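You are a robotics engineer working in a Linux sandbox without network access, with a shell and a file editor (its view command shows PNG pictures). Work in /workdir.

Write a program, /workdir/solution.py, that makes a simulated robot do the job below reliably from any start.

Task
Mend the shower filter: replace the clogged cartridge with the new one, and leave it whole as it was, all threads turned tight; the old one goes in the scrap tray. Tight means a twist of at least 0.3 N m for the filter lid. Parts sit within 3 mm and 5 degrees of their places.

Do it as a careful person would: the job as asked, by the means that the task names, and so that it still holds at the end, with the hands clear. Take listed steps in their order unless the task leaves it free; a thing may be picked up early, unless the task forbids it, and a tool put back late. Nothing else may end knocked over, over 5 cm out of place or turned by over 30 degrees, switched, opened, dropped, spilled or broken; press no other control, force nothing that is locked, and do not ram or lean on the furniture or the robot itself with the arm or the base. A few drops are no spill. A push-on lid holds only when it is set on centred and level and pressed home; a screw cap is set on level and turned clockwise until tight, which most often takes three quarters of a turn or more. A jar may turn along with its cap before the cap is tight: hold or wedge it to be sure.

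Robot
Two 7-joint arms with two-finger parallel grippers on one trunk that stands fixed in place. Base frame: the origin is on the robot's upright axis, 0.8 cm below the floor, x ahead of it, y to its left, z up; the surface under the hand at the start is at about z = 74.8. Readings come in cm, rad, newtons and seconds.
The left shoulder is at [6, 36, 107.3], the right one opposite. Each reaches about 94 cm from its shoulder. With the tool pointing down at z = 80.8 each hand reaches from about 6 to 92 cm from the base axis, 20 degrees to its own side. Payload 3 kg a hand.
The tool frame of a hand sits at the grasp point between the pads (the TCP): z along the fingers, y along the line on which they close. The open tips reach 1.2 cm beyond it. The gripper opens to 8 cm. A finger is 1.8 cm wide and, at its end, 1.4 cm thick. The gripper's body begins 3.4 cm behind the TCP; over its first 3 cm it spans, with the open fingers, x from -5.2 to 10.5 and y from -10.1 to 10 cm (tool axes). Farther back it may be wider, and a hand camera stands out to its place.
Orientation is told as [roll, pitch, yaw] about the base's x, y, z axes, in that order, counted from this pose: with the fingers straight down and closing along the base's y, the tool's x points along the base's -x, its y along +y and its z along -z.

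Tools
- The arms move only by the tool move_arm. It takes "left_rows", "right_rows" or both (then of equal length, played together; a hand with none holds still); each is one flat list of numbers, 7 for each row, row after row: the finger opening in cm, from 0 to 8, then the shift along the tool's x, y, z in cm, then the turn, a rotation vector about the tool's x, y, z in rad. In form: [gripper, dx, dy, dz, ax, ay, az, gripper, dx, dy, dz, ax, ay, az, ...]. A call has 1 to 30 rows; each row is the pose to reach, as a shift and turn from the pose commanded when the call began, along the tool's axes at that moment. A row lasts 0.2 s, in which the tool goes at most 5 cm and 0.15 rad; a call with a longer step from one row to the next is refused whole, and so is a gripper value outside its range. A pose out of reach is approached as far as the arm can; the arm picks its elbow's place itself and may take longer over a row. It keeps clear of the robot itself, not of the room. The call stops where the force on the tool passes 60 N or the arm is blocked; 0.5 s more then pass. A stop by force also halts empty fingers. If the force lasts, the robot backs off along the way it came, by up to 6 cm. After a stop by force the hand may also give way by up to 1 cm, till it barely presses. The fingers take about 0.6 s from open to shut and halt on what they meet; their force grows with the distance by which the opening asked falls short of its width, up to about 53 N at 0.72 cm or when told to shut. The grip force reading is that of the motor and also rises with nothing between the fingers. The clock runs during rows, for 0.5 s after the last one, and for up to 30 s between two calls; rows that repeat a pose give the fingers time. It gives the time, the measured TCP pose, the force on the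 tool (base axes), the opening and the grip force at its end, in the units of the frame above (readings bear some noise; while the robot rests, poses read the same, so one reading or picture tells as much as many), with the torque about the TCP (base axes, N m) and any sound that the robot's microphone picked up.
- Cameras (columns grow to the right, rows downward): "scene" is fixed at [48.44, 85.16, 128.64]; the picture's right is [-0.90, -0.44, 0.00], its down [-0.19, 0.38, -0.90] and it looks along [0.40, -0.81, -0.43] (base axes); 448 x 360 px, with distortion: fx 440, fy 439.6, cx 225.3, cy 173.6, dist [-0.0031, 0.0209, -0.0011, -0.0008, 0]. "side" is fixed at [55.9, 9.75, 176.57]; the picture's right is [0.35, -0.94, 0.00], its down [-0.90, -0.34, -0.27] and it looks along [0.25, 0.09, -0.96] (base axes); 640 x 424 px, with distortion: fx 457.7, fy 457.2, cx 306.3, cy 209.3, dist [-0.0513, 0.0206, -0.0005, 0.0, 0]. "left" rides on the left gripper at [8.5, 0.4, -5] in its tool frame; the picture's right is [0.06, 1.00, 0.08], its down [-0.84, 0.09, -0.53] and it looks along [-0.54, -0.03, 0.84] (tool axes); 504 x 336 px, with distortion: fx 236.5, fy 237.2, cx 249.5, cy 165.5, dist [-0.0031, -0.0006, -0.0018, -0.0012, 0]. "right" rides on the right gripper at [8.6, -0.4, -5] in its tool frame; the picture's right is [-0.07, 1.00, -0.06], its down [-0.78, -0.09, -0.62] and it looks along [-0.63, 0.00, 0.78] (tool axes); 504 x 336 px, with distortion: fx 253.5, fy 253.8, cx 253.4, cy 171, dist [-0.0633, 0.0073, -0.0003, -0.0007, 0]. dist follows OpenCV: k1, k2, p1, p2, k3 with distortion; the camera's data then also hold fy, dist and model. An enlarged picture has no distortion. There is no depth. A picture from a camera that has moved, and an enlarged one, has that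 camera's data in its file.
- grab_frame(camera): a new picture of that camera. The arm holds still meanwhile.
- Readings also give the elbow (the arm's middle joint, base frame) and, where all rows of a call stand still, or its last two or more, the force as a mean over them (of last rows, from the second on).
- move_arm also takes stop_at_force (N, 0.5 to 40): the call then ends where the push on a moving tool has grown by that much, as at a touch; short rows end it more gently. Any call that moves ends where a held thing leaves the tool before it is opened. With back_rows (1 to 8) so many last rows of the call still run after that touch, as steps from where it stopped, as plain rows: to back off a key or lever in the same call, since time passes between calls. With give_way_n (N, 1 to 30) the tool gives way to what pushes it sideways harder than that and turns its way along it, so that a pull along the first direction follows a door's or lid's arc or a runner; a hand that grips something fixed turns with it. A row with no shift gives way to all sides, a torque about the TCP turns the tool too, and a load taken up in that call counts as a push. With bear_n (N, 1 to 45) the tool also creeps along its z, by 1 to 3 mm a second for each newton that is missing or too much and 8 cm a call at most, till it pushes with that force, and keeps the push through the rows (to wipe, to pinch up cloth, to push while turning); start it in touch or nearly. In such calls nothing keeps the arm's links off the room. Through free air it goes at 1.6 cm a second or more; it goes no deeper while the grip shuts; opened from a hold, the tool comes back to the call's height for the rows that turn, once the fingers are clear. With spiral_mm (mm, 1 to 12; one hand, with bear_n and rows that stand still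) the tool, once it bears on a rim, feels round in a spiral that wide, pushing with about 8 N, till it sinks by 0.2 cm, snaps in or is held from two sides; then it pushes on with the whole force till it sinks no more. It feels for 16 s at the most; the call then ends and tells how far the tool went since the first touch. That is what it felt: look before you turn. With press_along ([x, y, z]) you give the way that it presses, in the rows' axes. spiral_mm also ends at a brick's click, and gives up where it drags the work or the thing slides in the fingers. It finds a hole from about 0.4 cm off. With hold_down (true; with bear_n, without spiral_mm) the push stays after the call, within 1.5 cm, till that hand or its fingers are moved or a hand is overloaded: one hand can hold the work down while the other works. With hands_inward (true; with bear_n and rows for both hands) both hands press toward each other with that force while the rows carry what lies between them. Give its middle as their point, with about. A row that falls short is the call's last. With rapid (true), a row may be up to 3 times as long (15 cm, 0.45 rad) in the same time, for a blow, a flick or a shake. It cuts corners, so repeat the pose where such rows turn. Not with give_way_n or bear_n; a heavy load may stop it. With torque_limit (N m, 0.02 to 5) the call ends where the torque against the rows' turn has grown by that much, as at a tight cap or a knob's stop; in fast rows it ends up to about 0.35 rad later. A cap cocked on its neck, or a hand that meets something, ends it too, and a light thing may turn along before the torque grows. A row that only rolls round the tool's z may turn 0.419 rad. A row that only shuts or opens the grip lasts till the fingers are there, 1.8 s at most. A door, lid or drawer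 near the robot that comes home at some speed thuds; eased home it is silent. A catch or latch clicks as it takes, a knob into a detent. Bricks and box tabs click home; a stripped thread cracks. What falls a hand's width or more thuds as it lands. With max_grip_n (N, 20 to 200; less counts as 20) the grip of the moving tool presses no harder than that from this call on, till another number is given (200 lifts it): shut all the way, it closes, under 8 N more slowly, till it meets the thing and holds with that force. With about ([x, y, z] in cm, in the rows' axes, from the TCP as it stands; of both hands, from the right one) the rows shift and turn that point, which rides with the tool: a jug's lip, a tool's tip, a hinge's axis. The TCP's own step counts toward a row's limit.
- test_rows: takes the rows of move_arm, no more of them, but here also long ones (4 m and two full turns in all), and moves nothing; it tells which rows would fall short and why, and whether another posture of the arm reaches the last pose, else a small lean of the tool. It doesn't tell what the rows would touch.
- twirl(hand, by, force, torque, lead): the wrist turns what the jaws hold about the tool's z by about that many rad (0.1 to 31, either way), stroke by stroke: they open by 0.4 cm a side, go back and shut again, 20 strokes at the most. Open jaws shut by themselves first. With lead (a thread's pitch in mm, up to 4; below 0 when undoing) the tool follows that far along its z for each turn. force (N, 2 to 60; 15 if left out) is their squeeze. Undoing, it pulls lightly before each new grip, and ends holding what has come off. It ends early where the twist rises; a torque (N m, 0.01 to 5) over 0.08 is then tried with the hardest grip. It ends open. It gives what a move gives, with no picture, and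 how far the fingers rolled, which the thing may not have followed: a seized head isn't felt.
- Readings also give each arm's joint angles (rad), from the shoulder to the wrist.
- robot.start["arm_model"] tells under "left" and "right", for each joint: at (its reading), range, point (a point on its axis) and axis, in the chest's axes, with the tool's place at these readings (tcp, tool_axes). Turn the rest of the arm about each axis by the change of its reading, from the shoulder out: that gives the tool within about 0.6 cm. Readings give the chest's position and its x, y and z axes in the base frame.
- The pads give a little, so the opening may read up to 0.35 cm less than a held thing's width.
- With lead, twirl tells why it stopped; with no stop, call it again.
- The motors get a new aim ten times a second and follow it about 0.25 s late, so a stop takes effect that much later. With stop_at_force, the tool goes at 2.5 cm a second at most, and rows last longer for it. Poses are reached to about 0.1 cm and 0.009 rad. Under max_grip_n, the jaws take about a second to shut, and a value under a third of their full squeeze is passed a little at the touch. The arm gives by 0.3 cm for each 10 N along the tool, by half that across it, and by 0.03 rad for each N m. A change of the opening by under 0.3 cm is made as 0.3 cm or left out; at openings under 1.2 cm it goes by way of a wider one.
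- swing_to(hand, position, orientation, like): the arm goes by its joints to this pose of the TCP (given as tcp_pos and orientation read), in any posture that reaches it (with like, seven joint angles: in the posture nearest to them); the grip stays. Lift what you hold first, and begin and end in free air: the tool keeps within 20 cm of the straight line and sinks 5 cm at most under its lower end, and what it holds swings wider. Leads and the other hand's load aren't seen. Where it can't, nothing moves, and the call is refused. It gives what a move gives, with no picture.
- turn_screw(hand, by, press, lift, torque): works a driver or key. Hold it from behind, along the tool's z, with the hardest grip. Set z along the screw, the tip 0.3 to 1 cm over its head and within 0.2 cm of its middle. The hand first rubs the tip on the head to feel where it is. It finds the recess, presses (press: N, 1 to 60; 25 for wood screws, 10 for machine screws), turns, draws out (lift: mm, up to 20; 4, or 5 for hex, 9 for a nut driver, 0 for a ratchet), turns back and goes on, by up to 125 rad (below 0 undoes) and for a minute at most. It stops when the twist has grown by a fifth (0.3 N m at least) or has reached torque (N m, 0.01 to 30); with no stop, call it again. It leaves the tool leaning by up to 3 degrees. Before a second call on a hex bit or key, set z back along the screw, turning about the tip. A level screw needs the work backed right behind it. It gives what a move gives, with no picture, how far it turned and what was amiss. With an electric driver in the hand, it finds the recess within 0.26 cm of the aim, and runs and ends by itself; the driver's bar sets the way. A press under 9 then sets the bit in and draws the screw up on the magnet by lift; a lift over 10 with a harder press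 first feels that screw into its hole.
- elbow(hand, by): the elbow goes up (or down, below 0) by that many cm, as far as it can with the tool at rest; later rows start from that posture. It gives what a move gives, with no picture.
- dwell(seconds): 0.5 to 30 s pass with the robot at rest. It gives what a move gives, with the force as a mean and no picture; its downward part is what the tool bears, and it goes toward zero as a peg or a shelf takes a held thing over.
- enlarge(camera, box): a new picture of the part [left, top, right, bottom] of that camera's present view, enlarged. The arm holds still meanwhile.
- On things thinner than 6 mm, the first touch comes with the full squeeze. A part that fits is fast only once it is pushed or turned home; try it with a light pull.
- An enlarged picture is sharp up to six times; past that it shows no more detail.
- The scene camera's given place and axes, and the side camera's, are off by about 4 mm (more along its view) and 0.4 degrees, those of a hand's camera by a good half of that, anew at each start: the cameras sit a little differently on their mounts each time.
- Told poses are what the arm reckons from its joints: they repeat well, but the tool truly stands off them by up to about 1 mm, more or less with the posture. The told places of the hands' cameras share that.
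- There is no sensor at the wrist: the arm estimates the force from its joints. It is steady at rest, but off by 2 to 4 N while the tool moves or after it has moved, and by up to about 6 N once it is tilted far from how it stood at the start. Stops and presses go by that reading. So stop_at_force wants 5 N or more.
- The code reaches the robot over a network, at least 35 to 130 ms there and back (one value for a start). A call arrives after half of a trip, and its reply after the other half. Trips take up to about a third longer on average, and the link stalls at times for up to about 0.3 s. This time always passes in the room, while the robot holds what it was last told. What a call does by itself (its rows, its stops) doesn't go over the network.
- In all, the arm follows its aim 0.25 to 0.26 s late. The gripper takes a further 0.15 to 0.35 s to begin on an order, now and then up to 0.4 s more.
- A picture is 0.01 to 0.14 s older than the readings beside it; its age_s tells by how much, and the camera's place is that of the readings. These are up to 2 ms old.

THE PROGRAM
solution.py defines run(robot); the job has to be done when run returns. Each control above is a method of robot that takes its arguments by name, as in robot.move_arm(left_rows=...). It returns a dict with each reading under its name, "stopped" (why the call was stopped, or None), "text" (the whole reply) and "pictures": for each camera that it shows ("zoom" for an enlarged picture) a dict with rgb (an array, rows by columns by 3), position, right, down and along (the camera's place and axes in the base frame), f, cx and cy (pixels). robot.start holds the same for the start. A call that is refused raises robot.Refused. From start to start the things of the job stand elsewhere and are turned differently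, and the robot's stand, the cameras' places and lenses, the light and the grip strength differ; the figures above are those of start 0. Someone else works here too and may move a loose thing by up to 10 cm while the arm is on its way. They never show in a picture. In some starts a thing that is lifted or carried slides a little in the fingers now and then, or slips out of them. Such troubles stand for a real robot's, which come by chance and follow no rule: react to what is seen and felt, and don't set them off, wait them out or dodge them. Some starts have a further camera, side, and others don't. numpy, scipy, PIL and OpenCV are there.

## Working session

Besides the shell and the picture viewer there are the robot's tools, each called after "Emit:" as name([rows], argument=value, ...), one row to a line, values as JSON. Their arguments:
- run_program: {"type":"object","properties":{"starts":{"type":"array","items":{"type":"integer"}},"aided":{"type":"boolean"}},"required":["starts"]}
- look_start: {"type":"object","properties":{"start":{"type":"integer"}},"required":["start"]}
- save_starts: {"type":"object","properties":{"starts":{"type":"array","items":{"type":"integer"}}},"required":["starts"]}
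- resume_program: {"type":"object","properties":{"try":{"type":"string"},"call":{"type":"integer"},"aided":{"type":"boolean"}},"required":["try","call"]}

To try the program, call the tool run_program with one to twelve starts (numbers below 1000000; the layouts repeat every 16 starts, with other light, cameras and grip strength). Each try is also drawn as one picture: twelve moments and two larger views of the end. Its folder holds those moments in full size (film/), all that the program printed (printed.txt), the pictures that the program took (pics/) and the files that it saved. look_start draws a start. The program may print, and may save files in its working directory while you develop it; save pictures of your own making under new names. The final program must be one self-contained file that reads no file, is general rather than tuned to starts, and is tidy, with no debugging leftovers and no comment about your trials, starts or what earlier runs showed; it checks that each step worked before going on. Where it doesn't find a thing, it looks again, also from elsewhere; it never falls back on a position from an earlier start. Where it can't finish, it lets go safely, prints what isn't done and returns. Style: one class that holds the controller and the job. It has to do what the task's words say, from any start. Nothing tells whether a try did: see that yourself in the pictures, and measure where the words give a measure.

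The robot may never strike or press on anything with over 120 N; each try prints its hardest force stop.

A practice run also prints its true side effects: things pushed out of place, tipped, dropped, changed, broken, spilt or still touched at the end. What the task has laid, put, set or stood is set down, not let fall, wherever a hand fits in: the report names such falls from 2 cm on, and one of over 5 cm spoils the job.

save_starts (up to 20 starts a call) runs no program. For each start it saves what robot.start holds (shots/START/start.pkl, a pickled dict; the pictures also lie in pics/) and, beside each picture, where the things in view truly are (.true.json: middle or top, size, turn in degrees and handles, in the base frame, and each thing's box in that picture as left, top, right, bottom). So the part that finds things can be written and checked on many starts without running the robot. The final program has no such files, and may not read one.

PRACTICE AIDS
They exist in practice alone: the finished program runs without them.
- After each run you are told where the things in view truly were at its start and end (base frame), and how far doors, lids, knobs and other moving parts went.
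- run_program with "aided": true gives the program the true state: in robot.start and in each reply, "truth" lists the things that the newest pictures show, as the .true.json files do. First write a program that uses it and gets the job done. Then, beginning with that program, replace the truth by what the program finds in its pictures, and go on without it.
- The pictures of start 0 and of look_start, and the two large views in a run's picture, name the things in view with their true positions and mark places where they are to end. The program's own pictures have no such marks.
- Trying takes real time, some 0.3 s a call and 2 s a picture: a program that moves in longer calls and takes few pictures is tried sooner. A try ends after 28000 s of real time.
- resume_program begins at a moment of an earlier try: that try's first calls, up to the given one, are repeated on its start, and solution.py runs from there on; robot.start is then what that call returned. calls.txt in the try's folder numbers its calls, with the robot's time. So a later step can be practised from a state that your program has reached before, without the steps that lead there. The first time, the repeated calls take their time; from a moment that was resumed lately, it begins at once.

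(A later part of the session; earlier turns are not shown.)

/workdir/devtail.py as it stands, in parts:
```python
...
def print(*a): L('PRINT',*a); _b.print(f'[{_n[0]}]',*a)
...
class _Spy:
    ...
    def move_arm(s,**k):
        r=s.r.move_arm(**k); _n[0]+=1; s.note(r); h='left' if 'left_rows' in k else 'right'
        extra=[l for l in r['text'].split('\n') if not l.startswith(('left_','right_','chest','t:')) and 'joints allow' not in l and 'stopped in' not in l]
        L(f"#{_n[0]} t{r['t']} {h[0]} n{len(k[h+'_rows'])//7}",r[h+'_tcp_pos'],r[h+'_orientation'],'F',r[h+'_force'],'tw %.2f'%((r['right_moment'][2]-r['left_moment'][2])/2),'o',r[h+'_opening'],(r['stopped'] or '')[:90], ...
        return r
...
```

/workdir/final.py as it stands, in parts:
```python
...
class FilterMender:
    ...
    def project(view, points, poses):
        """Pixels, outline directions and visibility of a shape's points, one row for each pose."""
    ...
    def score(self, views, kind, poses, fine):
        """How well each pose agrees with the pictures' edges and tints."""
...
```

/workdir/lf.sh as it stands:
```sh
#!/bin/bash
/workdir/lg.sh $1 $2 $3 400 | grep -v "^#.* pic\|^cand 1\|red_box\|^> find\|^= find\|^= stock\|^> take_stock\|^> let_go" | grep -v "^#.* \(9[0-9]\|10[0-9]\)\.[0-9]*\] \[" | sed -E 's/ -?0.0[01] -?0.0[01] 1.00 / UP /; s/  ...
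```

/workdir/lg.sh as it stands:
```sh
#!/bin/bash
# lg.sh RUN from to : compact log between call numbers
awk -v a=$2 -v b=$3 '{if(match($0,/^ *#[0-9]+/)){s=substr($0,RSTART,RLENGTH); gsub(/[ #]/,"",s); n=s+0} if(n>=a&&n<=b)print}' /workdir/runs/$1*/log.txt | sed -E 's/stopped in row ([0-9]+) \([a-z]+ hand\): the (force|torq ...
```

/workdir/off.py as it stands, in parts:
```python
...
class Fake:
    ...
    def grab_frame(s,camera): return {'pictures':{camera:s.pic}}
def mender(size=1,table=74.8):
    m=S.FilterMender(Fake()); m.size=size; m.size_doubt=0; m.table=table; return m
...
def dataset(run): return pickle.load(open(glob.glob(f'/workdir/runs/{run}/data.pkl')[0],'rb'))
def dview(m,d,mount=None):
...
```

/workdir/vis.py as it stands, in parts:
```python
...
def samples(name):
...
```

```bash
cd /workdir && for s in 13 1 4 7 9 11 14 15; do echo "== $s"; awk '/> spin_lid right 1/{f=1} f&&/fit_resting filter/{print} /> lift/{if(f)exit}' runs/025_start$s/log.txt | sed -E 's/.*1.00 ([0-9.]+) ([0-9.]+)\],.*foot ([0-9.]+) tilt [0-9]+ yaw ([-0-9.]+).*foot ([0-9.]+) yaw ([-0-9.]+)/\1 \2 \3 \4 \5 \6/' | awk '{r=($6-$4+720)%360; printf "lift %s true %.1f hyaw %s rel %d; ", $2,$5-$3-6.9*$1,$4,r}'; echo; done; ./lg.sh 025_start13 108 136 150 | grep -v pic
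```

```text
== 13
lift 0.38 true 0.3 hyaw -80.0 rel 55; lift 0.60 true 0.5 hyaw -53.0 rel 302; lift 0.78 true 0.7 hyaw -15.0 rel 179; lift 1.04 true 0.9 hyaw 17.0 rel 62; lift 1.13 true 1.0 hyaw 22.0 rel 332; lift 1.15 true 1.0 hyaw 23.0 rel 246; 
== 1
lift 0.46 true 0.4 hyaw 93.0 rel 65; lift 0.62 true 0.5 hyaw -152.0 rel 225; lift 0.83 true 0.7 hyaw -108.0 rel 95; lift 0.95 true 0.8 hyaw -45.0 rel 307; lift 0.94 true 0.8 hyaw 79.0 rel 98; 
== 4
lift 0.28 true 0.4 hyaw -67.0 rel 100; lift 0.52 true 0.7 hyaw -63.0 rel 10; lift 0.75 true 0.9 hyaw -59.0 rel 281; lift 0.82 true 1.0 hyaw -55.0 rel 192; lift 0.94 true 1.1 hyaw -48.0 rel 100; 
== 7
lift 0.41 true 0.4 hyaw -85.0 rel 139; lift 0.63 true 0.6 hyaw -79.0 rel 47; lift 0.89 true 0.9 hyaw -79.0 rel 322; lift 1.00 true 1.0 hyaw -72.0 rel 230; lift 1.10 true 1.0 hyaw -69.0 rel 142; 
== 9
lift 0.42 true 0.2 hyaw -95.0 rel 12; lift 0.65 true 0.5 hyaw -81.0 rel 273; lift 0.87 true 0.7 hyaw -71.0 rel 177; lift 0.96 true 0.8 hyaw -67.0 rel 88; 
== 11
lift 0.37 true 0.4 hyaw -65.0 rel 72; lift 0.62 true 0.6 hyaw -62.0 rel 343; lift 0.84 true 0.8 hyaw -51.0 rel 247; lift 0.85 true 0.8 hyaw -41.0 rel 152; 
== 14
lift 0.51 true 0.3 hyaw -68.0 rel 15; lift 0.75 true 0.5 hyaw -64.0 rel 285; lift 0.93 true 0.7 hyaw -59.0 rel 195; lift 1.18 true 1.0 hyaw -53.0 rel 103; lift 1.24 true 1.0 hyaw -49.0 rel 14; 
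== 15
lift 0.68 true 0.5 hyaw -101.0 rel 293; lift 0.92 true 0.8 hyaw -96.0 rel 203; lift 1.01 true 0.8 hyaw -86.0 rel 107; lift 1.07 true 0.8 hyaw -81.0 rel 17; 
#108 t240.0 r n20 [64.37 0.42 85.87] [-0.004 0.007 -2.528] F [-0.4 0.5 9.6] tw 0.06 o 6.21 
#109 t240.9 r n2 [64.3 0.27 85.89] [-0.002 0.002 -2.527] F [-0.6 -1.2 0.9] tw 0.05 o 6.21 
#110 t242.3 r n3 [64.3 0.27 85.88] [-0.002 0.002 -2.527] F [-0.5 -1.9 0.6] tw -0.01 o 7.1 
#111 t245.4 r n13 [64.3 0.19 85.92] [0.002 0.003 -1.054] F [0.4 -0.4 0.3] tw -0.11 o 7.1 
= fit_resting filter ([64.05 0.26 74.54 UP 1.04 0.78],0.42) truth@112 [64.1 0.2] foot 74.5 tilt 0 yaw -15.0 | part@112 foot 82.4 yaw 164.0
#113 t246.3 r n1 [63.97 0.37 85.84] [0.002 -0.005 -1.046] F [-0.3 -2.4 -0.1] tw 0.03 o 7.1 
#114 t247.8 r n3 [64.01 0.35 85.84] [0.002 -0.007 -1.045] F [0.3 -1.9 -0.5] tw -0.01 o 6.24 
#115 t248.8 r n2 [64.03 0.36 85.83] [-0.002 -0.007 -1.046] F [-3.5 -3.7 11.3] tw 0.00 o 6.24 
#116 t253.4 r n20 [64.01 0.54 86.1] [0.0 0.004 -2.529] F [-0.9 2.2 11.4] tw -0.02 o 6.24 
#117 t254.4 r n2 [63.99 0.33 86.1] [0.0 0.0 -2.531] F [-1.0 0.3 1.9] tw 0.01 o 6.24 
#118 t255.9 r n3 [63.99 0.33 86.1] [0.0 0.0 -2.531] F [-0.6 -0.5 1.4] tw 0.01 o 7.14 
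#119 t258.9 r n12 [63.97 0.37 86.16] [0.0 -0.007 -1.05] F [-1.2 -0.1 0.0] tw -0.04 o 7.14 
= fit_resting filter ([63.78 0.31 74.54 UP 1.04 1.04],0.43) truth@120 [63.8 0.3] foot 74.5 tilt 0 yaw 17.0 | part@120 foot 82.6 yaw 79.0
#121 t259.8 r n1 [63.78 0.27 86.15] [0.0 0.003 -1.047] F [-0.8 -1.5 0.2] tw 0.04 o 7.14 
#122 t261.6 r n3 [63.8 0.27 86.14] [-0.002 0.003 -1.047] F [-0.3 -1.2 0.1] tw 0.02 o 6.21 
#123 t262.5 r n2 [63.82 0.28 86.14] [-0.002 0.003 -1.047] F [-4.2 -3.6 12.1] tw 0.02 o 6.21 
#124 t267.1 r n20 [63.84 0.38 86.31] [0.0 0.0 -2.529] F [-0.9 0.5 8.2] tw 0.05 o 6.21 
#125 t268.0 r n2 [63.78 0.28 86.3] [0.0 0.0 -2.527] F [0.3 0.9 0.5] tw 0.07 o 6.21 
#126 t269.4 r n3 [63.78 0.28 86.3] [0.0 0.0 -2.527] F [0.0 0.1 0.7] tw 0.07 o 7.1 
#127 t272.6 r n13 [63.83 0.32 86.31] [0.0 0.006 -1.054] F [-1.0 -0.7 1.0] tw 0.06 o 7.1 
= fit_resting filter ([63.75 0.42 74.54 UP 1.04 1.13],0.44) truth@128 [63.8 0.3] foot 74.5 tilt 0 yaw 22.0 | part@128 foot 82.7 yaw -6.0
#129 t273.4 r n1 [63.76 0.35 86.3] [-0.002 -0.004 -1.038] F [-0.8 -0.6 1.7] tw 0.04 o 7.1 
#130 t275.0 r n3 [63.76 0.34 86.28] [-0.002 -0.005 -1.038] F [-0.6 -0.6 1.7] tw 0.04 o 6.24 
#131 t275.9 r n2 [63.8 0.36 86.28] [-0.002 -0.005 -1.038] F [-2.1 -1.0 12.6] tw 0.04 o 6.24 
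#132 t280.5 r n20 [63.83 0.38 86.29] [0.004 0.002 -2.532] F [-0.2 -1.7 6.1] tw 0.04 o 6.24 
#133 t281.2 r n1 [63.72 0.35 86.32] [0.002 0.0 -2.532] F [-0.1 -1.3 1.0] tw 0.07 o 6.24 
= spin_lid 1.18
= fit_resting filter ([63.77 0.37 74.54 UP 1.04 1.15],0.50) truth@134 [63.7 0.3] foot 74.5 tilt 0 yaw 23.0 | part@134 foot 82.7 yaw -91.0
> lift
#135 t282.7 r n4 [63.68 0.33 90.69] [0.004 0.002 -2.532] F [-0.4 -0.7 -0.8] tw 0.06 o 5.12 stopped in row 4 (right hand): the held thing left the tool
PRINT Setback: the lid has slipped out.
> let_go
#136 t285.0 r n3 [63.69 0.3 90.71] [0.004 0.002 -2.532] F [0.4 -1.2 0.2] tw 0.05 o 8.0 
```

```bash
cd /workdir && ./lf.sh 025_start4 226 332 170 | grep -v "^#.*F \[.* o [678]\.[0-9]* $" | grep -v "^cand 2 \(new\|lid\|clog\|hous\)"; echo;  ./lf.sh 025_start7 152 226 170 | grep -v "^cand 2 \(new\|filt\|clog\|hous\)"; grep -n "65\.\|60 N\|passed" runs/025_start15/log.txt | grep -i "stop" | grep -v "STOP[0-9]* force *$" | head
```

```text
= fit old ([66.19 0.07 84.69 UP 1.00 0.00],0.21) T [66.2 -0.1] foot 84.7 tilt 0 yaw -48.0
= fit old ([66.19 0.14 85.30 UP 1.00 0.00],0.23) T [66.2 -0.1] foot 84.7 tilt 0 yaw -48.0
> leave_housing
= rest housing ([66.10 -0.06 74.51 UP 1.00 0.00],0.50) T [66.1 0.0] foot 74.4 tilt 0 yaw -48.0
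> set_down [84.07 -3.26] 76.11
#233 r n23 [83.88 -3.48 89.64] [0.003 -0.597 0.967] F [-2.8 0.2 2.1] tw -0.08 o 4.37 
= fit old ([84.07 -3.24 80.59 UP 1.00 0.00],0.16) T [84.0 -3.4] foot 80.6 tilt 0 yaw -83.0
= fit old ([84.02 -3.32 81.34 0.02 0.02 1.00 1.00 0.00],0.23) T [84.0 -3.4] foot 80.6 tilt 0 yaw -83.0
#235 r n2 [83.76 -3.57 89.13] [-0.002 -0.623 0.972] F [-1.9 -0.7 1.1] tw -0.01 o 4.37 
#236 r n23 [83.86 -3.54 84.96] [-0.002 -0.621 0.972] F [-2.5 0.4 3.5] tw 0.00 o 4.37 STOP17 force
#237 r n13 [83.81 -3.57 84.96] [-0.002 -0.621 0.97] F [-3.4 -1.3 4.5] tw 0.02 o 4.37 STOP4 force
> release old [84.09 -3.26 76.67 UP 1.00 0.00]
= rest old ([84.08 -3.19 75.71 UP 1.00 0.00],0.10) T [84.0 -3.4] foot 75.9 tilt 0 yaw -83.0
PRINT Setback: the old cartridge is not where it was.
cand 2 old 0.05 [103.  -13.   80.5] 0| 0.03 [95.7 -5.  76.8] 90| 0.03 [102.3  -7.7  76.8] 90|
cand 2 old 0.08 [67.6  2.8 87.1] 15| 0.05 [97.8  9.  78. ] 90| 0.05 [98.9  6.3 80.5] 0|
cand 2 old 0.26 [66.   0.4 86.6] 2| 0.21 [84.  -3.2 80.5] 0| 0.10 [81.   0.7 76.8] 90|
cand 2 old 0.10 [ 50.9 -28.3  76.8] 90| 0.08 [ 48.9 -30.5  80.5] 0| 0.05 [ 50.3 -21.1  76.8] 90|
cand 2 old 0.02 [77.6 73.8 76.8] 90| 0.02 [77.7 68.8 76.8] 90| 0.02 [82.3 76.  76.8] 90|
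cand 2 old 0.09 [70.6  2.4 86.2] 32| 0.07 [66.2  0.5 86.2] 10| 0.06 [65.7 -1.3 83.7] 25|
cand 2 old 0.26 [66.1  0.3 85.9] 1| 0.22 [84.  -3.2 80.5] 0| 0.12 [82.7 -3.4 77.5] 79|
cand 2 old 0.21 [84.  -3.1 80.5] 0| 0.13 [82.5 -3.4 77.7] 79| 0.07 [86.4 -1.  76.8] 90|
cand 2 old 0.26 [66.3  0.3 86.4] 3| 0.25 [66.1  0.3 82.8] 5| 0.10 [83.9 -2.6 76.8] 90|
cand 2 old 0.27 [66.   0.3 86. ] 1| 0.21 [84.1 -3.1 80.5] 0| 0.14 [82.1  0.4 77.5] 77|
> discard_old
> take old [83.81 -3.24] False
= rest old ([66.29 0.15 81.30 -0.13 -0.01 0.99 1.00 0.00],0.09) T [84.0 -3.4] foot 75.9 tilt 0 yaw -83.0
PRINT Setback: the old cartridge is not where it was.

> open_filter
> take lid [61.88 -20.00] False
#160 r n15 [57.81 -24.92 82.57] [0.002 0.002 0.209] F [-0.6 0.1 0.8] tw 0.20 o 8.0 
= rest lid ([58.52 -23.85 73.61 UP 0.96 0.00],0.03) T [61.0 -30.5] foot 73.5 tilt 0 yaw -172.0
PRINT Setback: the lid is not where it was.
cand 2 lid 0.48 [ 62.3 -33.2  76.4] 0| 0.31 [ 62.7 -34.   75.7] 158| 0.27 [ 61.8 -33.3  75.4] 152|
> open_filter
> take lid [61.88 -20.00] False
#185 r n15 [62.33 -33.23 82.65] [-0.002 0.003 0.047] F [1.2 1.7 -0.7] tw 0.00 o 8.0 
= rest lid ([62.31 -33.19 73.61 UP 0.96 0.00],0.59) T [62.4 -33.2] foot 73.5 tilt 0 yaw -172.0
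#187 r n1 [62.35 -33.18 81.13] [-0.002 0.004 0.045] F [0.0 1.1 -0.4] tw 0.04 o 8.0 
#188 r n10 [62.29 -33.19 76.57] [0.003 -0.004 0.056] F [0.3 0.7 1.0] tw 0.06 o 8.0 
= rest lid ([62.35 -33.20 73.61 UP 0.96 0.00],0.49) T [62.4 -33.2] foot 73.5 tilt 0 yaw -172.0
#190 r n3 [62.29 -33.2 76.57] [0.003 -0.004 0.056] F [0.4 0.7 0.9] tw 0.08 o 5.74 
> lift
#191 r n3 [62.26 -33.17 79.35] [0.003 -0.004 0.056] F [-0.2 0.4 -1.4] tw 0.05 o 5.74 
= fit lid ([62.31 -33.13 76.44 UP 0.96 0.00],0.44) T [62.4 -33.1] foot 76.3 tilt 0 yaw -172.0
= fit lid ([62.29 -33.13 76.41 UP 0.96 0.00],0.46) T [62.4 -33.1] foot 76.3 tilt 0 yaw -172.0
> set_down [61.88 -20.00] 73.61
#193 r n15 [61.89 -20.04 79.32] [0.002 -0.004 0.056] F [-0.6 -0.4 -1.2] tw -0.03 o 5.74 
= fit lid ([61.94 -20.00 76.37 UP 0.96 0.00],0.46) T [62.0 -20.0] foot 76.3 tilt 0 yaw -172.0
= fit lid ([61.92 -20.00 76.34 UP 0.96 0.00],0.46) T [62.0 -20.0] foot 76.3 tilt 0 yaw -172.0
#195 r n2 [61.85 -20.01 79.34] [-0.005 -0.009 0.054] F [-0.4 0.0 -1.3] tw 0.05 o 5.74 
#196 r n16 [61.85 -20.0 76.57] [0.003 -0.004 0.054] F [0.3 1.2 0.1] tw 0.21 o 5.74 STOP12 force
#197 r n11 [61.85 -20.0 76.57] [0.003 -0.004 0.056] F [0.7 1.4 -0.3] tw 0.13 o 5.74 STOP3 force
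> release lid [61.90 -19.96 73.62 UP 0.96 0.00]
#198 r n3 [61.85 -20.0 76.56] [0.003 -0.004 0.054] F [0.5 1.6 -0.2] tw 0.13 o 8.0 
= rest lid ([61.90 -18.92 73.61 UP 0.96 0.00],0.35) T [61.9 -18.9] foot 73.5 tilt 2 yaw -172.0
#200 r n8 [61.75 -19.98 76.58] [-0.002 0.0 0.209] F [-0.6 1.3 -0.4] tw 0.03 o 8.0 
#201 r n3 [61.75 -20.0 76.58] [0.0 -0.002 0.209] F [-0.3 1.2 -0.5] tw 0.03 o 5.74 
#202 r n3 [61.75 -20.0 76.58] [0.0 -0.002 0.209] F [-0.2 1.1 -0.6] tw 0.02 o 8.0 
= rest lid ([61.64 -18.93 73.61 UP 0.96 0.00],0.32) T [61.6 -18.9] foot 73.5 tilt 2 yaw -163.0
#204 r n16 [61.77 -20.03 76.58] [0.002 -0.004 -0.089] F [-0.8 1.7 -0.1] tw 0.04 o 8.0 
#205 r n3 [61.78 -20.03 76.6] [-0.002 0.004 -0.095] F [-0.4 1.5 0.2] tw 0.09 o 5.74 
#206 r n3 [61.78 -20.03 76.6] [-0.002 0.004 -0.095] F [-0.5 1.3 -0.1] tw 0.10 o 8.0 
= rest lid ([62.01 -18.99 73.61 UP 0.96 0.00],0.29) T [62.0 -18.9] foot 73.5 tilt 2 yaw 179.0
#208 r n8 [61.82 -20.05 76.57] [0.002 0.0 0.058] F [-0.3 1.2 0.3] tw 0.07 o 8.0 
#209 r n3 [61.81 -20.05 76.56] [0.004 0.0 0.058] F [-0.3 1.1 0.2] tw 0.07 o 5.74 
#210 r n3 [61.79 -20.0 76.57] [-0.002 -0.002 0.058] F [-0.4 1.2 0.2] tw 0.12 o 8.0 
= rest lid ([61.85 -18.93 73.61 UP 0.96 0.00],0.34) T [61.8 -18.9] foot 73.5 tilt 2 yaw -172.0
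#212 r n4 [61.75 -20.06 82.5] [-0.002 -0.002 0.058] F [-0.4 0.7 -1.7] tw 0.07 o 8.0 
> discard_old
> pull_old
> hold_housing
#215 l n17 [63.62 8.55 79.09] [0.036 1.553 1.606] F [0.6 3.2 2.6] tw 0.15 o 8.0 
= rest clogged ([63.77 0.51 73.61 UP 0.96 0.00],0.51) T [63.8 0.6] foot 73.5 tilt 0 yaw -70.0 |  foot 74.3 yaw -70.0
#217 l n1 [63.75 6.02 79.18] [0.086 1.55 1.655] F [1.0 4.0 1.8] tw 0.21 o 8.0 
#218 l n11 [63.83 0.97 79.08] [0.112 1.55 1.681] F [1.8 3.5 1.7] tw 0.24 o 8.0 
#219 l n3 [63.83 0.99 79.11] [0.039 1.55 1.609] F [1.0 3.9 1.7] tw 0.23 o 5.42 
#221 r n5 [63.89 -2.35 87.21] [0.003 -0.601 1.568] F [-0.9 1.6 -0.9] tw 0.15 o 8.0 
#222 r n11 [63.81 -0.7 84.74] [0.005 -0.597 1.564] F [-1.4 0.9 0.6] tw 0.13 o 8.0 STOP9 force
#223 r n11 [63.81 -0.68 84.72] [0.007 -0.597 1.564] F [-2.5 0.7 1.6] tw 0.18 o 8.0 STOP4 force
#224 r n3 [63.79 -0.63 84.77] [-0.002 -0.599 1.569] F [-2.1 1.1 2.2] tw 0.20 o 6.29 
PRINT Setback: the right hand has no proper grip.
#225 r n3 [63.86 -0.58 84.72] [0.0 -0.597 1.567] F [-1.4 1.6 0.5] tw 0.14 o 8.0 
439:  #278 t627.6 l n19 [64.71, 0.03, 85.5] [0.0, -0.003, -0.543] F [-0.8, 1.9, 7.5] tw 0.08 o 1.0 stopped in row 19 (left hand): the force on the tool passed its limit at 65 N (the reading stops so far: 1, the hardest at 65 N
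495:  #317 t716.1 r n24 [65.63, -10.94, 98.74] [-0.002, -0.712, 1.552] F [2.4, -0.9, 1.7] tw 0.06 o 7.99  stops so far: 1, the hardest at 65 N
512:  #334 t765.0 r n3 [64.26, -0.04, 84.05] [0.002, -0.918, 1.12] F [2.5, 1.8, 2.8] tw 0.00 o 7.99  stops so far: 1, the hardest at 65 N
540:  #362 t835.2 r n6 [65.14, -6.18, 88.5] [0.002, -0.921, 1.709] F [2.1, 0.2, 1.0] tw 0.06 o 7.99  stops so far: 1, the hardest at 65 N
565:  #377 t865.5 r n16 [78.92, -2.47, 86.71] [0.0, -0.239, 0.555] F [1.7, -1.4, -0.8] tw 0.08 o 5.62  stops so far: 1, the hardest at 65 N
```

```bash
cd /workdir && ./lg.sh 025_start15 258 282 200 | grep -v pic; cat pv.py; python3 pv.py 025_start4 226 234 239 254
```

```text
= fit new ([79.69 21.39 77.43 0.00 -0.00 1.00 0.93 0.00],0.48) truth@258 [79.7 21.4] foot 77.3 tilt 0 yaw -61.0
= fit new ([79.62 21.41 77.44 0.01 -0.00 1.00 0.93 0.00],0.49) truth@258 [79.7 21.4] foot 77.3 tilt 0 yaw -61.0
#259 t592.5 l n24 [68.43 6.07 91.46] [0.002 -0.002 -0.2] F [0.8 -0.4 -0.7] tw 0.01 o 4.14 
#260 t594.5 l n7 [64.29 0.34 91.36] [0.002 -0.002 -0.2] F [0.8 -0.4 -0.5] tw -0.05 o 4.14 
= fit new ([64.31 0.41 83.99 -0.00 -0.00 1.00 0.93 0.00],0.50) truth@261 [64.3 0.4] foot 83.9 tilt 0 yaw -61.0
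= fit new ([64.25 0.42 83.98 0.01 -0.00 1.00 0.93 0.00],0.52) truth@261 [64.3 0.4] foot 83.9 tilt 0 yaw -61.0
= fit flank ([64.45 0.11 74.59 UP 0.93 0.00],0.53) truth@261 [64.4 0.1] foot 74.6 tilt 0 yaw -81.0
#262 t595.5 l n1 [64.4 0.21 91.34] [-0.007 0.005 -0.199] F [-0.4 0.7 -1.6] tw -0.04 o 4.14 
#263 t597.8 l n23 [64.43 0.08 89.15] [-0.003 0.001 -0.201] F [0.3 -0.7 0.3] tw -0.07 o 4.14 STOP8 force
#264 t599.1 l n24 [64.44 0.07 89.15] [-0.003 0.001 -0.201] F [0.0 -0.5 0.8] tw -0.06 o 4.14 STOP4 force
#265 t602.0 l n24 [64.51 0.08 87.48] [-0.007 -0.007 -0.203] F [0.8 -0.5 -0.7] tw -0.03 o 4.14 STOP11 force
#266 t604.3 l n24 [64.55 0.05 87.44] [-0.002 0.0 -0.202] F [-0.5 0.3 0.3] tw 0.03 o 4.14 STOP9 force
#267 t605.1 l n1 [64.36 0.15 87.5] [0.0 0.0 -0.202] F [0.5 -0.4 -3.6] tw 0.00 o 4.14 
> release loaded [64.55 0.09 74.59 UP 0.93 5.04]
#268 t606.8 l n3 [64.39 0.15 87.62] [-0.002 0.0 -0.194] F [-0.4 -0.3 -0.7] tw 0.18 o 7.96 
= fit_resting loaded ([64.35 0.24 74.59 UP 0.93 5.12],0.49) truth@269 [64.3 0.2] foot 74.6 tilt 0 yaw -81.0 | part@269 foot 80.0 yaw -60.0
#270 t608.4 l n4 [64.4 0.12 93.67] [-0.002 0.0 -0.194] F [0.9 0.5 0.9] tw 0.06 o 7.96 
> press_home
#271 t610.5 l n7 [64.28 0.25 93.3] [0.0 0.0 -0.553] F [0.1 0.0 2.2] tw 0.01 o 7.96 
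= fit_resting loaded ([64.35 0.21 74.59 UP 0.93 5.17],0.55) truth@272 [64.3 0.2] foot 74.6 tilt 0 yaw -81.0 | part@272 foot 80.0 yaw -60.0
#273 t612.5 l n3 [64.27 0.23 93.26] [0.0 0.0 -0.553] F [0.4 0.3 1.7] tw 0.07 o 0.0 
#274 t613.3 l n1 [64.44 0.21 93.31] [0.0 0.0 -0.553] F [0.0 1.4 1.7] tw 0.14 o 0.0 
#275 t616.6 l n24 [64.4 0.18 90.15] [0.0 0.0 -0.553] F [-0.4 0.4 0.8] tw 0.15 o 0.0 STOP14 force
#276 t617.9 l n24 [64.41 0.16 90.15] [0.0 0.0 -0.553] F [-0.4 0.8 0.9] tw 0.21 o 0.0 STOP3 force
#277 t623.3 l n24 [64.54 0.12 86.63] [-0.002 -0.005 -0.552] F [-2.7 1.8 24.8] tw 0.07 o 0.0 
#278 t627.6 l n19 [64.71 0.03 85.5] [0.0 -0.003 -0.543] F [-0.8 1.9 7.5] tw 0.08 o 1.0 STOP19 force
#279 t631.0 l n13 [64.76 0.07 85.5] [-0.002 -0.007 -0.546] F [1.0 1.2 4.8] tw 0.10 o 0.0 STOP13 force
#280 t632.8 l n6 [64.24 0.17 93.27] [0.002 0.0 -0.548] F [-0.2 0.9 -0.2] tw 0.10 o 0.0  stops so far: 1 the hardest at 65 N
#281 t634.6 l n3 [64.25 0.17 93.25] [0.002 0.002 -0.555] F [-0.3 0.2 -0.1] tw 0.10 o 7.99  stops so far: 1 the hardest at 65 N
> close_filter
> put_on lid
> take lid [64.35 0.21] True
#282 t637.8 l n12 [62.0 31.03 105.52] [0.002 0.0 0.005] F [0.7 -1.1 0.5] tw 0.15 o 7.99  stops so far: 1 the hardest at 65 N
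from off import *
import sys
ims=[]; m=mender()
for a in sys.argv[1:]:
    if '_' in a: D=dataset(a); continue
    d=min(D,key=lambda d:abs(d['n']-int(a))); v=dview(m,d); im=draw(m,v,[(f[0],f[2]) for f in d['fits']],k=1); cv2.putText(im,str(d['n']),(65,20),0,.6,(0,255,0)); ims.append(im[:,60:440])
sheet(ims,min(4,len(ims)))
```

View /workdir/v/a.png

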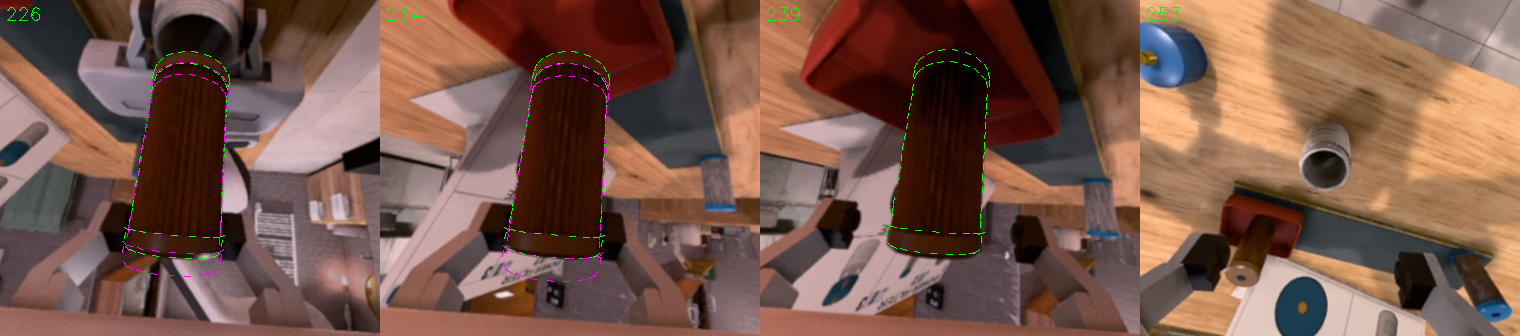

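```bash
cd /workdir && cat off.py; cat > tintstat.py <<'E'
from off import *
import glob,sys
m=mender()
for run in sorted(glob.glob('runs/02[235]_*')):
    run=run[5:]
    try: D=dataset(run)
    except Exception as e: continue
    out=[]
    for d in D:
        fs=[f for f in d['fits'] if f[0]=='old']
        if not fs: continue
        v=dview(m,d); f=fs[0]; T=m.samples['old'][1]
        x,y,_,_,seen=m.project(v,T,f[2][None].astype(np.float32))
        c=cv2.remap(v.rgb,x,y,cv2.INTER_LINEAR)[0]; k=seen[0]&(T[:,4]==1)
        if k.sum()==0: continue
        r,g,b=np.median(c[k],0); md=np.median(v.rgb.reshape(-1,3),0)
        out.append('%.2f/%.2f/%.2f(%.2f)'%((r-g)/(r+g+10),(b-r)/(b+r+10),(r+g+b)/3/np.median(v.rgb.mean(2)),m.score([v],'old',f[2],True)[0]))
    if out: print(run,*out[:5])
E
python3 tintstat.py
```

```text
"""offline helpers around final.py"""
import json,glob,pickle,numpy as np,cv2,importlib
from PIL import Image
from types import SimpleNamespace
import final as S
def load(f):
    p=json.load(open(f.replace('.png','.json'))); p['rgb']=np.array(Image.open(f).convert('RGB')); p['position']=np.array(p['position']); return p
class Fake:
    start={h+k:v for h in('left','right') for k,v in(('_tcp_pos',[60,0,100]),('_orientation',[0,0,0]))}
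    def grab_frame(s,camera): return {'pictures':{camera:s.pic}}
def mender(size=1,table=74.8):
    m=S.FilterMender(Fake()); m.size=size; m.size_doubt=0; m.table=table; return m
def view(m,f,place=None):
    m.robot.pic=p=load(f); mo=m.mounts; m.mounts={}; v=m.look('left'); m.mounts=mo
    K=np.array([[p['f'],0,p['cx']],[0,p.get('fy',p['f']),p['cy']],[0,0,1]])
    v.raw=cv2.undistort(p['rgb'],K,np.array(p.get('dist',[0]*5),float))
    if place is not None: v.place=np.float32(place)
    return v
def draw(m,v,items,k=2,crop=None):
    im=cv2.resize(v.raw,None,fx=k,fy=k,interpolation=cv2.INTER_CUBIC); X=[];Y=[]
    for (kind,p),col in zip(items,[(0,255,0),(255,0,255),(255,255,0),(0,255,255)]*3):
        x,y,tx,ty,seen=m.project(v,m.samples[kind][0],np.atleast_2d(p).astype(np.float32)); X+=list(x[0]);Y+=list(y[0])
        for a,b,c,d,e in zip(x[0],y[0],tx[0],ty[0],seen[0]):
            n=3/np.hypot(c,d)
            if e and abs(a)<5000 and abs(b)<5000: cv2.line(im,(int((a+.5)*k-c*n),int((b+.5)*k-d*n)),(int((a+.5)*k+c*n),int((b+.5)*k+d*n)),col,1)
    if crop:
        cx,cy=(min(X)+max(X))/2*k,(min(Y)+max(Y))/2*k
        im=cv2.getRectSubPix(im,(crop,crop),(float(cx),float(cy)))
    return im
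def sheet(ims,cols,out='v/a.png'):
    ims=list(ims); ims+=[ims[0]*0]*(-len(ims)%cols)
    cv2.imwrite(out,np.vstack([np.hstack(ims[i:i+cols]) for i in range(0,len(ims),cols)])[...,::-1])
NAME={'lid':'filter lid','new':'new cartridge','old':'clogged cartridge'}
def dataset(run): return pickle.load(open(glob.glob(f'/workdir/runs/{run}/data.pkl')[0],'rb'))
def dview(m,d,mount=None):
    p=dict(d['pic']); p['rgb']=cv2.imdecode(p['rgb'],1); p['position']=np.array(p['position'],float); m.robot.pic=p
    mo=m.mounts; m.mounts={}; v=m.look('left'); m.mounts=mo
    K=np.array([[p['f'],0,p['cx']],[0,p.get('fy',p['f']),p['cy']],[0,0,1]])
    v.raw=cv2.undistort(p['rgb'],K,np.array(p.get('dist',[0]*5),float))
    mount=d['mount'] if mount is None else mount
    if mount is not None and mount.ndim==2: v.matrix=np.float32(v.matrix@R.from_rotvec(m.axes(d['tool'])@mount[1]).as_matrix().T); mount=mount[0]
    if mount is not None: v.place=np.float32(p['position']+m.axes(d['tool'])@mount)
    return v
from scipy.spatial.transform import Rotation as R
def tview(m,run,d,rot=True):
    x=pickle.load(open('/workdir/mounts2.pkl','rb'))[run,d['hand']]; v=dview(m,d,x[:3]); m.size=x[6]
    if rot: v.matrix=np.float32(v.matrix@R.from_rotvec(m.axes(d['tool'])@x[3:6]).as_matrix())
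    return v
def tpose(m,d,k):
    t=d['truth'][NAME.get(k,'filter housing')]; p=np.r_[t['centre'][:2],t['foot_top_z'][0],0,0,1,m.size,0]
    if k in S.CARRIES: p[7]=(d['truth'][NAME[S.CARRIES[k]]]['foot_top_z'][0]-p[2])/m.size-S.SEAT[S.CARRIES[k]]
    return p
def at(m,d):
    """puts the offline mender at the moment of a logged picture"""
    p=dict(d['pic']); p['rgb']=cv2.imdecode(p['rgb'],1); p['position']=np.array(p['position'],float); m.robot.pic=p
    t=d['tool']; m.reading=dict(m.reading); m.reading[d['hand']+'_tcp_pos']=t[:3]; m.reading[d['hand']+'_opening']=d['jaws']
    m.reading[d['hand']+'_orientation']=R.from_euler('ZXY',t[3:]*[1,1,-1]).as_euler('xyz')
def calibrated(run,D):
    i=next(i for i,d in enumerate(D) if d['mount'] is not None); M=pickle.load(open('/workdir/mounts2.pkl','rb'))
    m=mender(D[i]['size'],D[i]['table']); seq=iter(D[i-4:i]); m.things['filter']=tpose(m,D[i-4],'filter')
    m.travel=lambda hand,goal: at(m,next(seq)); return m,M
022_start0 0.30/-0.80/0.26(0.27) 0.33/-0.79/0.20(0.51) 0.31/-0.79/0.28(0.30) 0.30/-0.80/0.23(0.47)
022_start2 0.22/-0.75/0.22(0.25) 0.26/-0.77/0.20(0.52) 0.24/-0.77/0.21(0.38) 0.21/-0.65/0.21(0.50)
022_start3 0.27/-0.68/0.21(0.31) 0.24/-0.70/0.29(0.53) 0.28/-0.67/0.24(0.31) 0.20/-0.60/0.25(0.47)
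022_start4 0.51/-0.73/0.15(0.20) 0.41/-0.75/0.19(0.22) 0.41/-0.78/0.19(0.21) 0.41/-0.76/0.19(0.21) 0.38/-0.76/0.21(0.22)
022_start5 0.25/-0.80/0.27(0.25) 0.27/-0.78/0.23(0.49) 0.29/-0.79/0.27(0.31) 0.24/-0.80/0.27(0.47)
022_start8 0.18/-0.73/0.25(0.24) 0.18/-0.70/0.37(0.40) 0.20/-0.78/0.34(0.36) 0.20/-0.73/0.25(0.49)
023_start10 0.28/-0.71/0.26(0.46) 0.23/-0.62/0.45(0.51) 0.23/-0.60/0.43(0.33) 0.26/-0.75/0.27(0.41)
023_start12 0.26/-0.84/0.28(0.39) 0.25/-0.86/0.28(0.43) 0.26/-0.85/0.32(0.36) 0.25/-0.81/0.22(0.48)
023_start5 0.22/-0.77/0.38(0.46) 0.23/-0.82/0.37(0.48) 0.22/-0.79/0.42(0.28) 0.23/-0.82/0.28(0.48)
023_start6 0.26/-0.82/0.26(0.50) 0.26/-0.80/0.28(0.56) 0.28/-0.78/0.25(0.32) 0.25/-0.76/0.24(0.46)
023_start7 0.28/-0.81/0.20(0.50) 0.27/-0.81/0.27(0.50) 0.25/-0.78/0.32(0.28) 0.22/-0.63/0.20(0.53)
023_start9 0.17/-0.63/0.42(0.20) 0.16/-0.60/0.44(0.29) 0.22/-0.84/0.25(0.49) 0.23/-0.83/0.27(0.34) 0.20/-0.80/0.22(0.50)
025_start1 0.35/-0.83/0.28(0.49) 0.34/-0.85/0.31(0.56) 0.35/-0.83/0.33(0.34) 0.30/-0.77/0.31(0.45)
025_start15 0.29/-0.66/0.30(0.46) 0.29/-0.64/0.37(0.51) 0.31/-0.66/0.35(0.35) 0.29/-0.58/0.30(0.46)
025_start4 0.43/-0.82/0.27(0.21) 0.47/-0.83/0.25(0.16) 0.49/-0.80/0.24(0.10) 0.13/-0.13/0.69(0.09) 0.09/-0.12/0.58(0.11)
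025_start7 0.26/-0.77/0.25(0.47) 0.26/-0.79/0.28(0.54) 0.27/-0.82/0.26(0.34) 0.24/-0.65/0.20(0.51)
025_start9 0.16/-0.62/0.42(0.46) 0.17/-0.64/0.41(0.50) 0.17/-0.65/0.45(0.33) 0.21/-0.78/0.19(0.52)
```

```bash
cd /workdir && ls shots | tr '\n' ' '; cat > cast.py <<'E'
import numpy as np,glob,cv2
from PIL import Image
rows=[]
for d in sorted(glob.glob('shots/*'),key=lambda s:int(s[6:])):
    o=[]
    for h in('left','right'):
        im=np.array(Image.open(glob.glob(f'{d}/pics/*{h}.png')[0]).convert('RGB')).astype(float)
        r,g,b=np.median(im[130:200,150:350].reshape(-1,3),0); o+=[r/g,b/g,g]
        r,g,b=np.median(im[0:40].reshape(-1,3),0); o+=[r/g,b/g]
    rows.append(o); print(d[6:],np.round(o,2))
rows=np.array(rows); print(rows.min(0).round(2)); print(np.median(rows,0).round(2)); print(rows.max(0).round(2))
E
python3 cast.py | tail -45
```

```text
0 1 10 11 12 13 14 15 2 3 4 5 6 7 8 9 0 [  1.1    0.65 143.     1.1    0.65   1.2    0.63 166.     1.19   0.63]
1 [  1.39   0.79 146.     1.05   0.92   1.51   0.82 148.     1.53   0.82]
2 [  1.31   1.01 193.     1.09   0.95   1.25   0.97 182.     1.22   0.95]
3 [  1.32   0.88 155.     1.3    0.91   1.28   0.87 166.     1.26   0.86]
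4 [  1.36   0.69 173.     1.14   0.9    1.55   0.72 125.     1.24   1.  ]
5 [  1.32   0.84 112.     1.05   0.91   1.36   0.93 114.     1.08   0.98]
6 [  1.23   0.82 154.     1.02   0.98   1.26   0.83 157.     1.18   0.9 ]
7 [  1.12   0.94 225.     1.19   1.02   1.03   0.85 247.     1.09   0.92]
8 [  1.45   0.79 127.     1.16   0.81   1.41   0.84 161.     1.13   0.9 ]
9 [  1.23   0.78 167.     0.99   1.     1.28   0.71 188.     1.03   0.94]
10 [  1.28   0.77 168.     1.03   0.91   1.31   0.84 183.     1.11   0.93]
11 [  1.34   0.94 183.     1.1    1.01   1.23   0.93 183.     0.99   1.01]
12 [  1.37   0.76 163.     1.16   0.78   1.34   0.88 186.     1.17   0.91]
13 [  1.31   0.56 167.     1.17   0.75   1.25   0.69 179.     1.06   1.02]
14 [  1.32   0.92 136.     1.33   0.9    1.3    1.01 167.     0.99   0.96]
15 [  1.19   0.72 183.     1.01   0.91   1.38   0.86 161.     1.38   0.87]
[  1.1    0.56 112.     0.99   0.65   1.03   0.63 114.     0.99   0.63]
[  1.31   0.79 165.     1.1    0.91   1.29   0.85 166.5    1.15   0.92]
[  1.45   1.01 225.     1.33   1.02   1.55   1.01 247.     1.53   1.02]
```

Emit:
save_starts(starts=[16,17,18,19,20,21,22,23,24,25,26,27,28,29,30,31,36,52,68,84])

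```text
shots/16: start.pkl, pics/000_scene.true.json, pics/000_right.true.json, pics/000_left.true.json, pics/000_side.true.json
shots/17: start.pkl, pics/000_scene.true.json, pics/000_right.true.json, pics/000_left.true.json, pics/000_side.true.json
shots/18: start.pkl, pics/000_scene.true.json, pics/000_right.true.json, pics/000_left.true.json, pics/000_side.true.json
shots/19: start.pkl, pics/000_scene.true.json, pics/000_right.true.json, pics/000_left.true.json, pics/000_side.true.json
shots/20: start.pkl, pics/000_scene.true.json, pics/000_right.true.json, pics/000_left.true.json, pics/000_side.true.json
shots/21: start.pkl, pics/000_scene.true.json, pics/000_right.true.json, pics/000_left.true.json, pics/000_side.true.json
shots/22: start.pkl, pics/000_scene.true.json, pics/000_right.true.json, pics/000_left.true.json, pics/000_side.true.json
shots/23: start.pkl, pics/000_scene.true.json, pics/000_right.true.json, pics/000_left.true.json, pics/000_side.true.json
shots/24: start.pkl, pics/000_scene.true.json, pics/000_right.true.json, pics/000_left.true.json, pics/000_side.true.json
shots/25: start.pkl, pics/000_scene.true.json, pics/000_right.true.json, pics/000_left.true.json, pics/000_side.true.json
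shots/26: start.pkl, pics/000_scene.true.json, pics/000_right.true.json, pics/000_left.true.json, pics/000_side.true.json
shots/27: start.pkl, pics/000_scene.true.json, pics/000_right.true.json, pics/000_left.true.json, pics/000_side.true.json
shots/28: start.pkl, pics/000_scene.true.json, pics/000_right.true.json, pics/000_left.true.json, pics/000_side.true.json
shots/29: start.pkl, pics/000_scene.true.json, pics/000_right.true.json, pics/000_left.true.json, pics/000_side.true.json
shots/30: start.pkl, pics/000_scene.true.json, pics/000_right.true.json, pics/000_left.true.json, pics/000_side.true.json
shots/31: start.pkl, pics/000_scene.true.json, pics/000_right.true.json, pics/000_left.true.json, pics/000_side.true.json
shots/36: start.pkl, pics/000_scene.true.json, pics/000_right.true.json, pics/000_left.true.json, pics/000_side.true.json
shots/52: start.pkl, pics/000_scene.true.json, pics/000_right.true.json, pics/000_left.true.json, pics/000_side.true.json
shots/68: start.pkl, pics/000_scene.true.json, pics/000_right.true.json, pics/000_left.true.json, pics/000_side.true.json
shots/84: start.pkl, pics/000_scene.true.json, pics/000_right.true.json, pics/000_left.true.json, pics/000_side.true.json
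```

```bash
cd /workdir && python3 - <<'E'
import numpy as np,glob,cv2
ims=[]
for d in sorted(glob.glob('shots/*'),key=lambda s:int(s[6:])):
    im=cv2.resize(cv2.imread(glob.glob(f'{d}/pics/*right.png')[0]),None,fx=.5,fy=.5,interpolation=cv2.INTER_AREA); cv2.putText(im,d[6:],(5,18),0,.6,(0,255,0),2); ims.append(im)
cv2.imwrite('v/a.png',np.vstack([np.hstack(ims[i:i+6]) for i in range(0,36,6)]))
E
```

```text
(no output)
```

View /workdir/v/a.png

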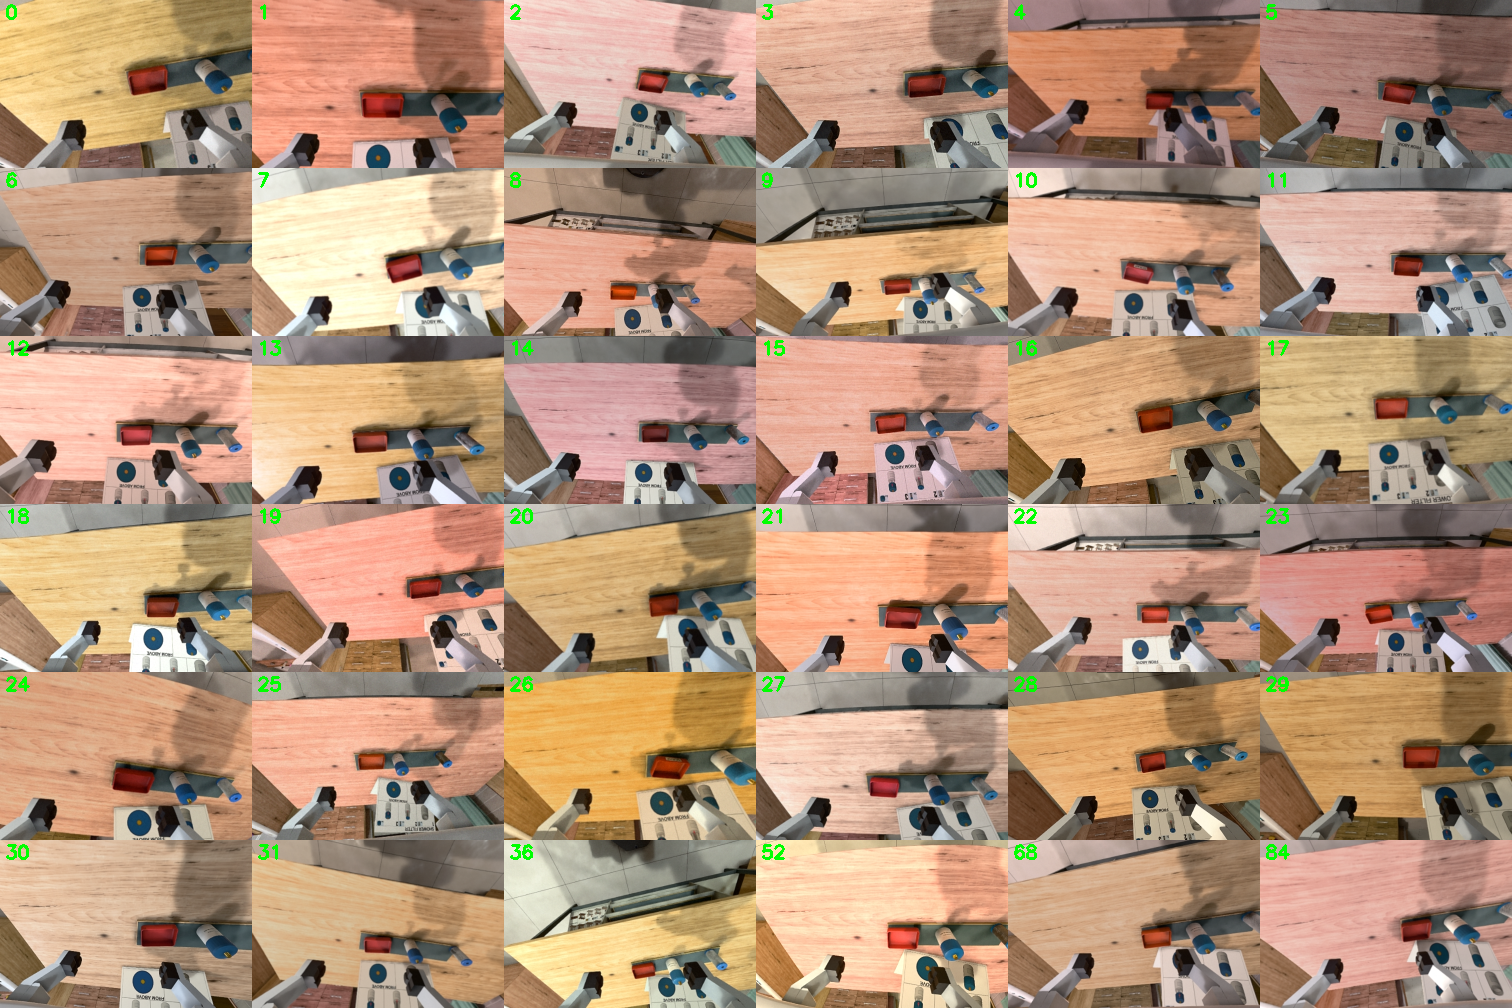

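```bash
cd /workdir && cat > solution.py <<'E'
import numpy as np
def run(robot):
    def show(tag,r=None):
        p=robot.grab_frame(camera='right')
        t=[t for t in p['truth'] if t['name']=='filter lid']
        print(tag, r and (r['right_tcp_pos'],r['right_opening'],r['right_finger_force'],r['right_force']), t and (t[0]['centre'],t[0]['tilt'],t[0]['yaw']))
    def mv(o,d=(0,0,0,0,0,0),n=3,**k): return robot.move_arm(right_rows=[v for i in range(n) for v in [o]+list(np.array(d,float)*(i+1)/n)],**k)
    show('start')
    show('6.1',mv(6.1)); show('6.5',mv(6.5)); show('7',mv(7)); show('8',mv(8))
    show('shut soft',mv(0,max_grip_n=20)); show('8',mv(8))
    show('x+1',mv(8,(1,0,0,0,0,0))); show('x-1',mv(8,(-1,0,0,0,0,0)))
    show('down .6',mv(8,(0,0,.6,0,0,0))); show('up 1.2',mv(8,(0,0,-1.2,0,0,0))); show('down .6',mv(8,(0,0,.6,0,0,0)))
    show('shut',mv(0,max_grip_n=200)); show('8',mv(8))
E
```

```text
(no output)
```

Emit:
resume_program(try="025_start7", call=197, aided=true)

```text
start 7: the program ran to its end; ended at 457 s after 27 calls; force stops 0; side effects: filter housing was pushed out of place; filter lid is still touched; picture: runs/027_start7/film.png
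truly, at the start (base frame, cm): new cartridge middle [76.7, 28.5, 79.3], turned 9.0 degrees; filter lid middle [77.9, 3.6, 84.2], turned 36.0 degrees; scrap tray top [82.1, -13.1, 75.2], turned 104.0 degrees; scrap tray middle [82.1, -13.1, 76.4], turned 104.0 degrees; filter housing middle [77.9, 3.7, 78.6], turned -88.0 degrees
truly, at the end (base frame, cm): new cartridge middle [76.7, 28.5, 79.3], turned 9.0 degrees; filter lid middle [61.8, -18.9, 76.4], turned -172.0 degrees; clogged cartridge middle [63.8, 0.6, 78.9], turned -70.0 degrees; scrap tray top [82.1, -13.1, 75.2], turned 104.0 degrees; filter housing middle [63.8, 0.6, 77.4], turned -70.0 degrees; scrap tray middle [82.1, -13.1, 76.4], turned 104.0 degrees; shower filter kit board middle [81.5, 6.0, 74.1], turned -87.0 degrees
start None ([61.9, -20.0, 76.3], 0, -172.0)
6.1 ([61.8, -20.03, 76.58], 6.12, 0.0, [0.2, 1.3, 0.1]) ([61.9, -19.8, 76.4], 2, -172.0)
6.5 ([61.8, -20.03, 76.57], 6.53, 0.1, [0.4, 1.1, 0.0]) ([61.8, -19.6, 76.4], 2, -172.0)
7 ([61.77, -20.01, 76.57], 7.02, 0.1, [0.2, 0.9, 0.5]) ([61.8, -19.4, 76.4], 2, -172.0)
8 ([61.77, -20.01, 76.57], 8.0, 0.0, [0.2, 0.8, -0.2]) ([61.8, -18.9, 76.4], 2, -172.0)
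shut soft ([61.78, -20.0, 76.58], 5.77, 19.6, [0.0, 0.9, -0.3]) ([61.9, -20.0, 76.4], 2, -172.0)
8 ([61.78, -20.0, 76.58], 7.97, 0.0, [0.1, 0.9, -0.3]) ([61.8, -18.9, 76.4], 2, -172.0)
x+1 ([60.77, -20.09, 76.59], 7.97, 0.1, [1.0, 1.1, -0.5]) ([60.8, -19.0, 76.4], 2, -172.0)
x-1 ([61.75, -20.02, 76.59], 7.97, 0.1, [-1.5, 1.0, 0.4]) ([61.8, -18.9, 76.4], 2, -172.0)
down .6 ([61.83, -19.9, 76.55], 7.97, 0.1, [-5.6, 0.4, 12.4]) ([61.8, -18.8, 76.5], 4, -172.0)
up 1.2 ([61.78, -20.05, 77.12], 7.97, 0.1, [-0.2, 0.2, -1.5]) ([61.8, -18.9, 77.0], 3, -172.0)
down .6 ([61.78, -20.04, 76.6], 7.97, 0.1, [0.1, 0.7, 0.2]) ([61.8, -18.9, 76.4], 3, -172.0)
shut ([61.77, -20.04, 76.59], 5.77, 49.2, [0.1, 0.6, -0.1]) ([61.8, -20.0, 76.4], 2, -172.0)
8 ([61.77, -20.04, 76.59], 7.95, 0.1, [-0.1, 0.5, -0.1]) ([61.8, -18.9, 76.4], 2, -172.0)
```

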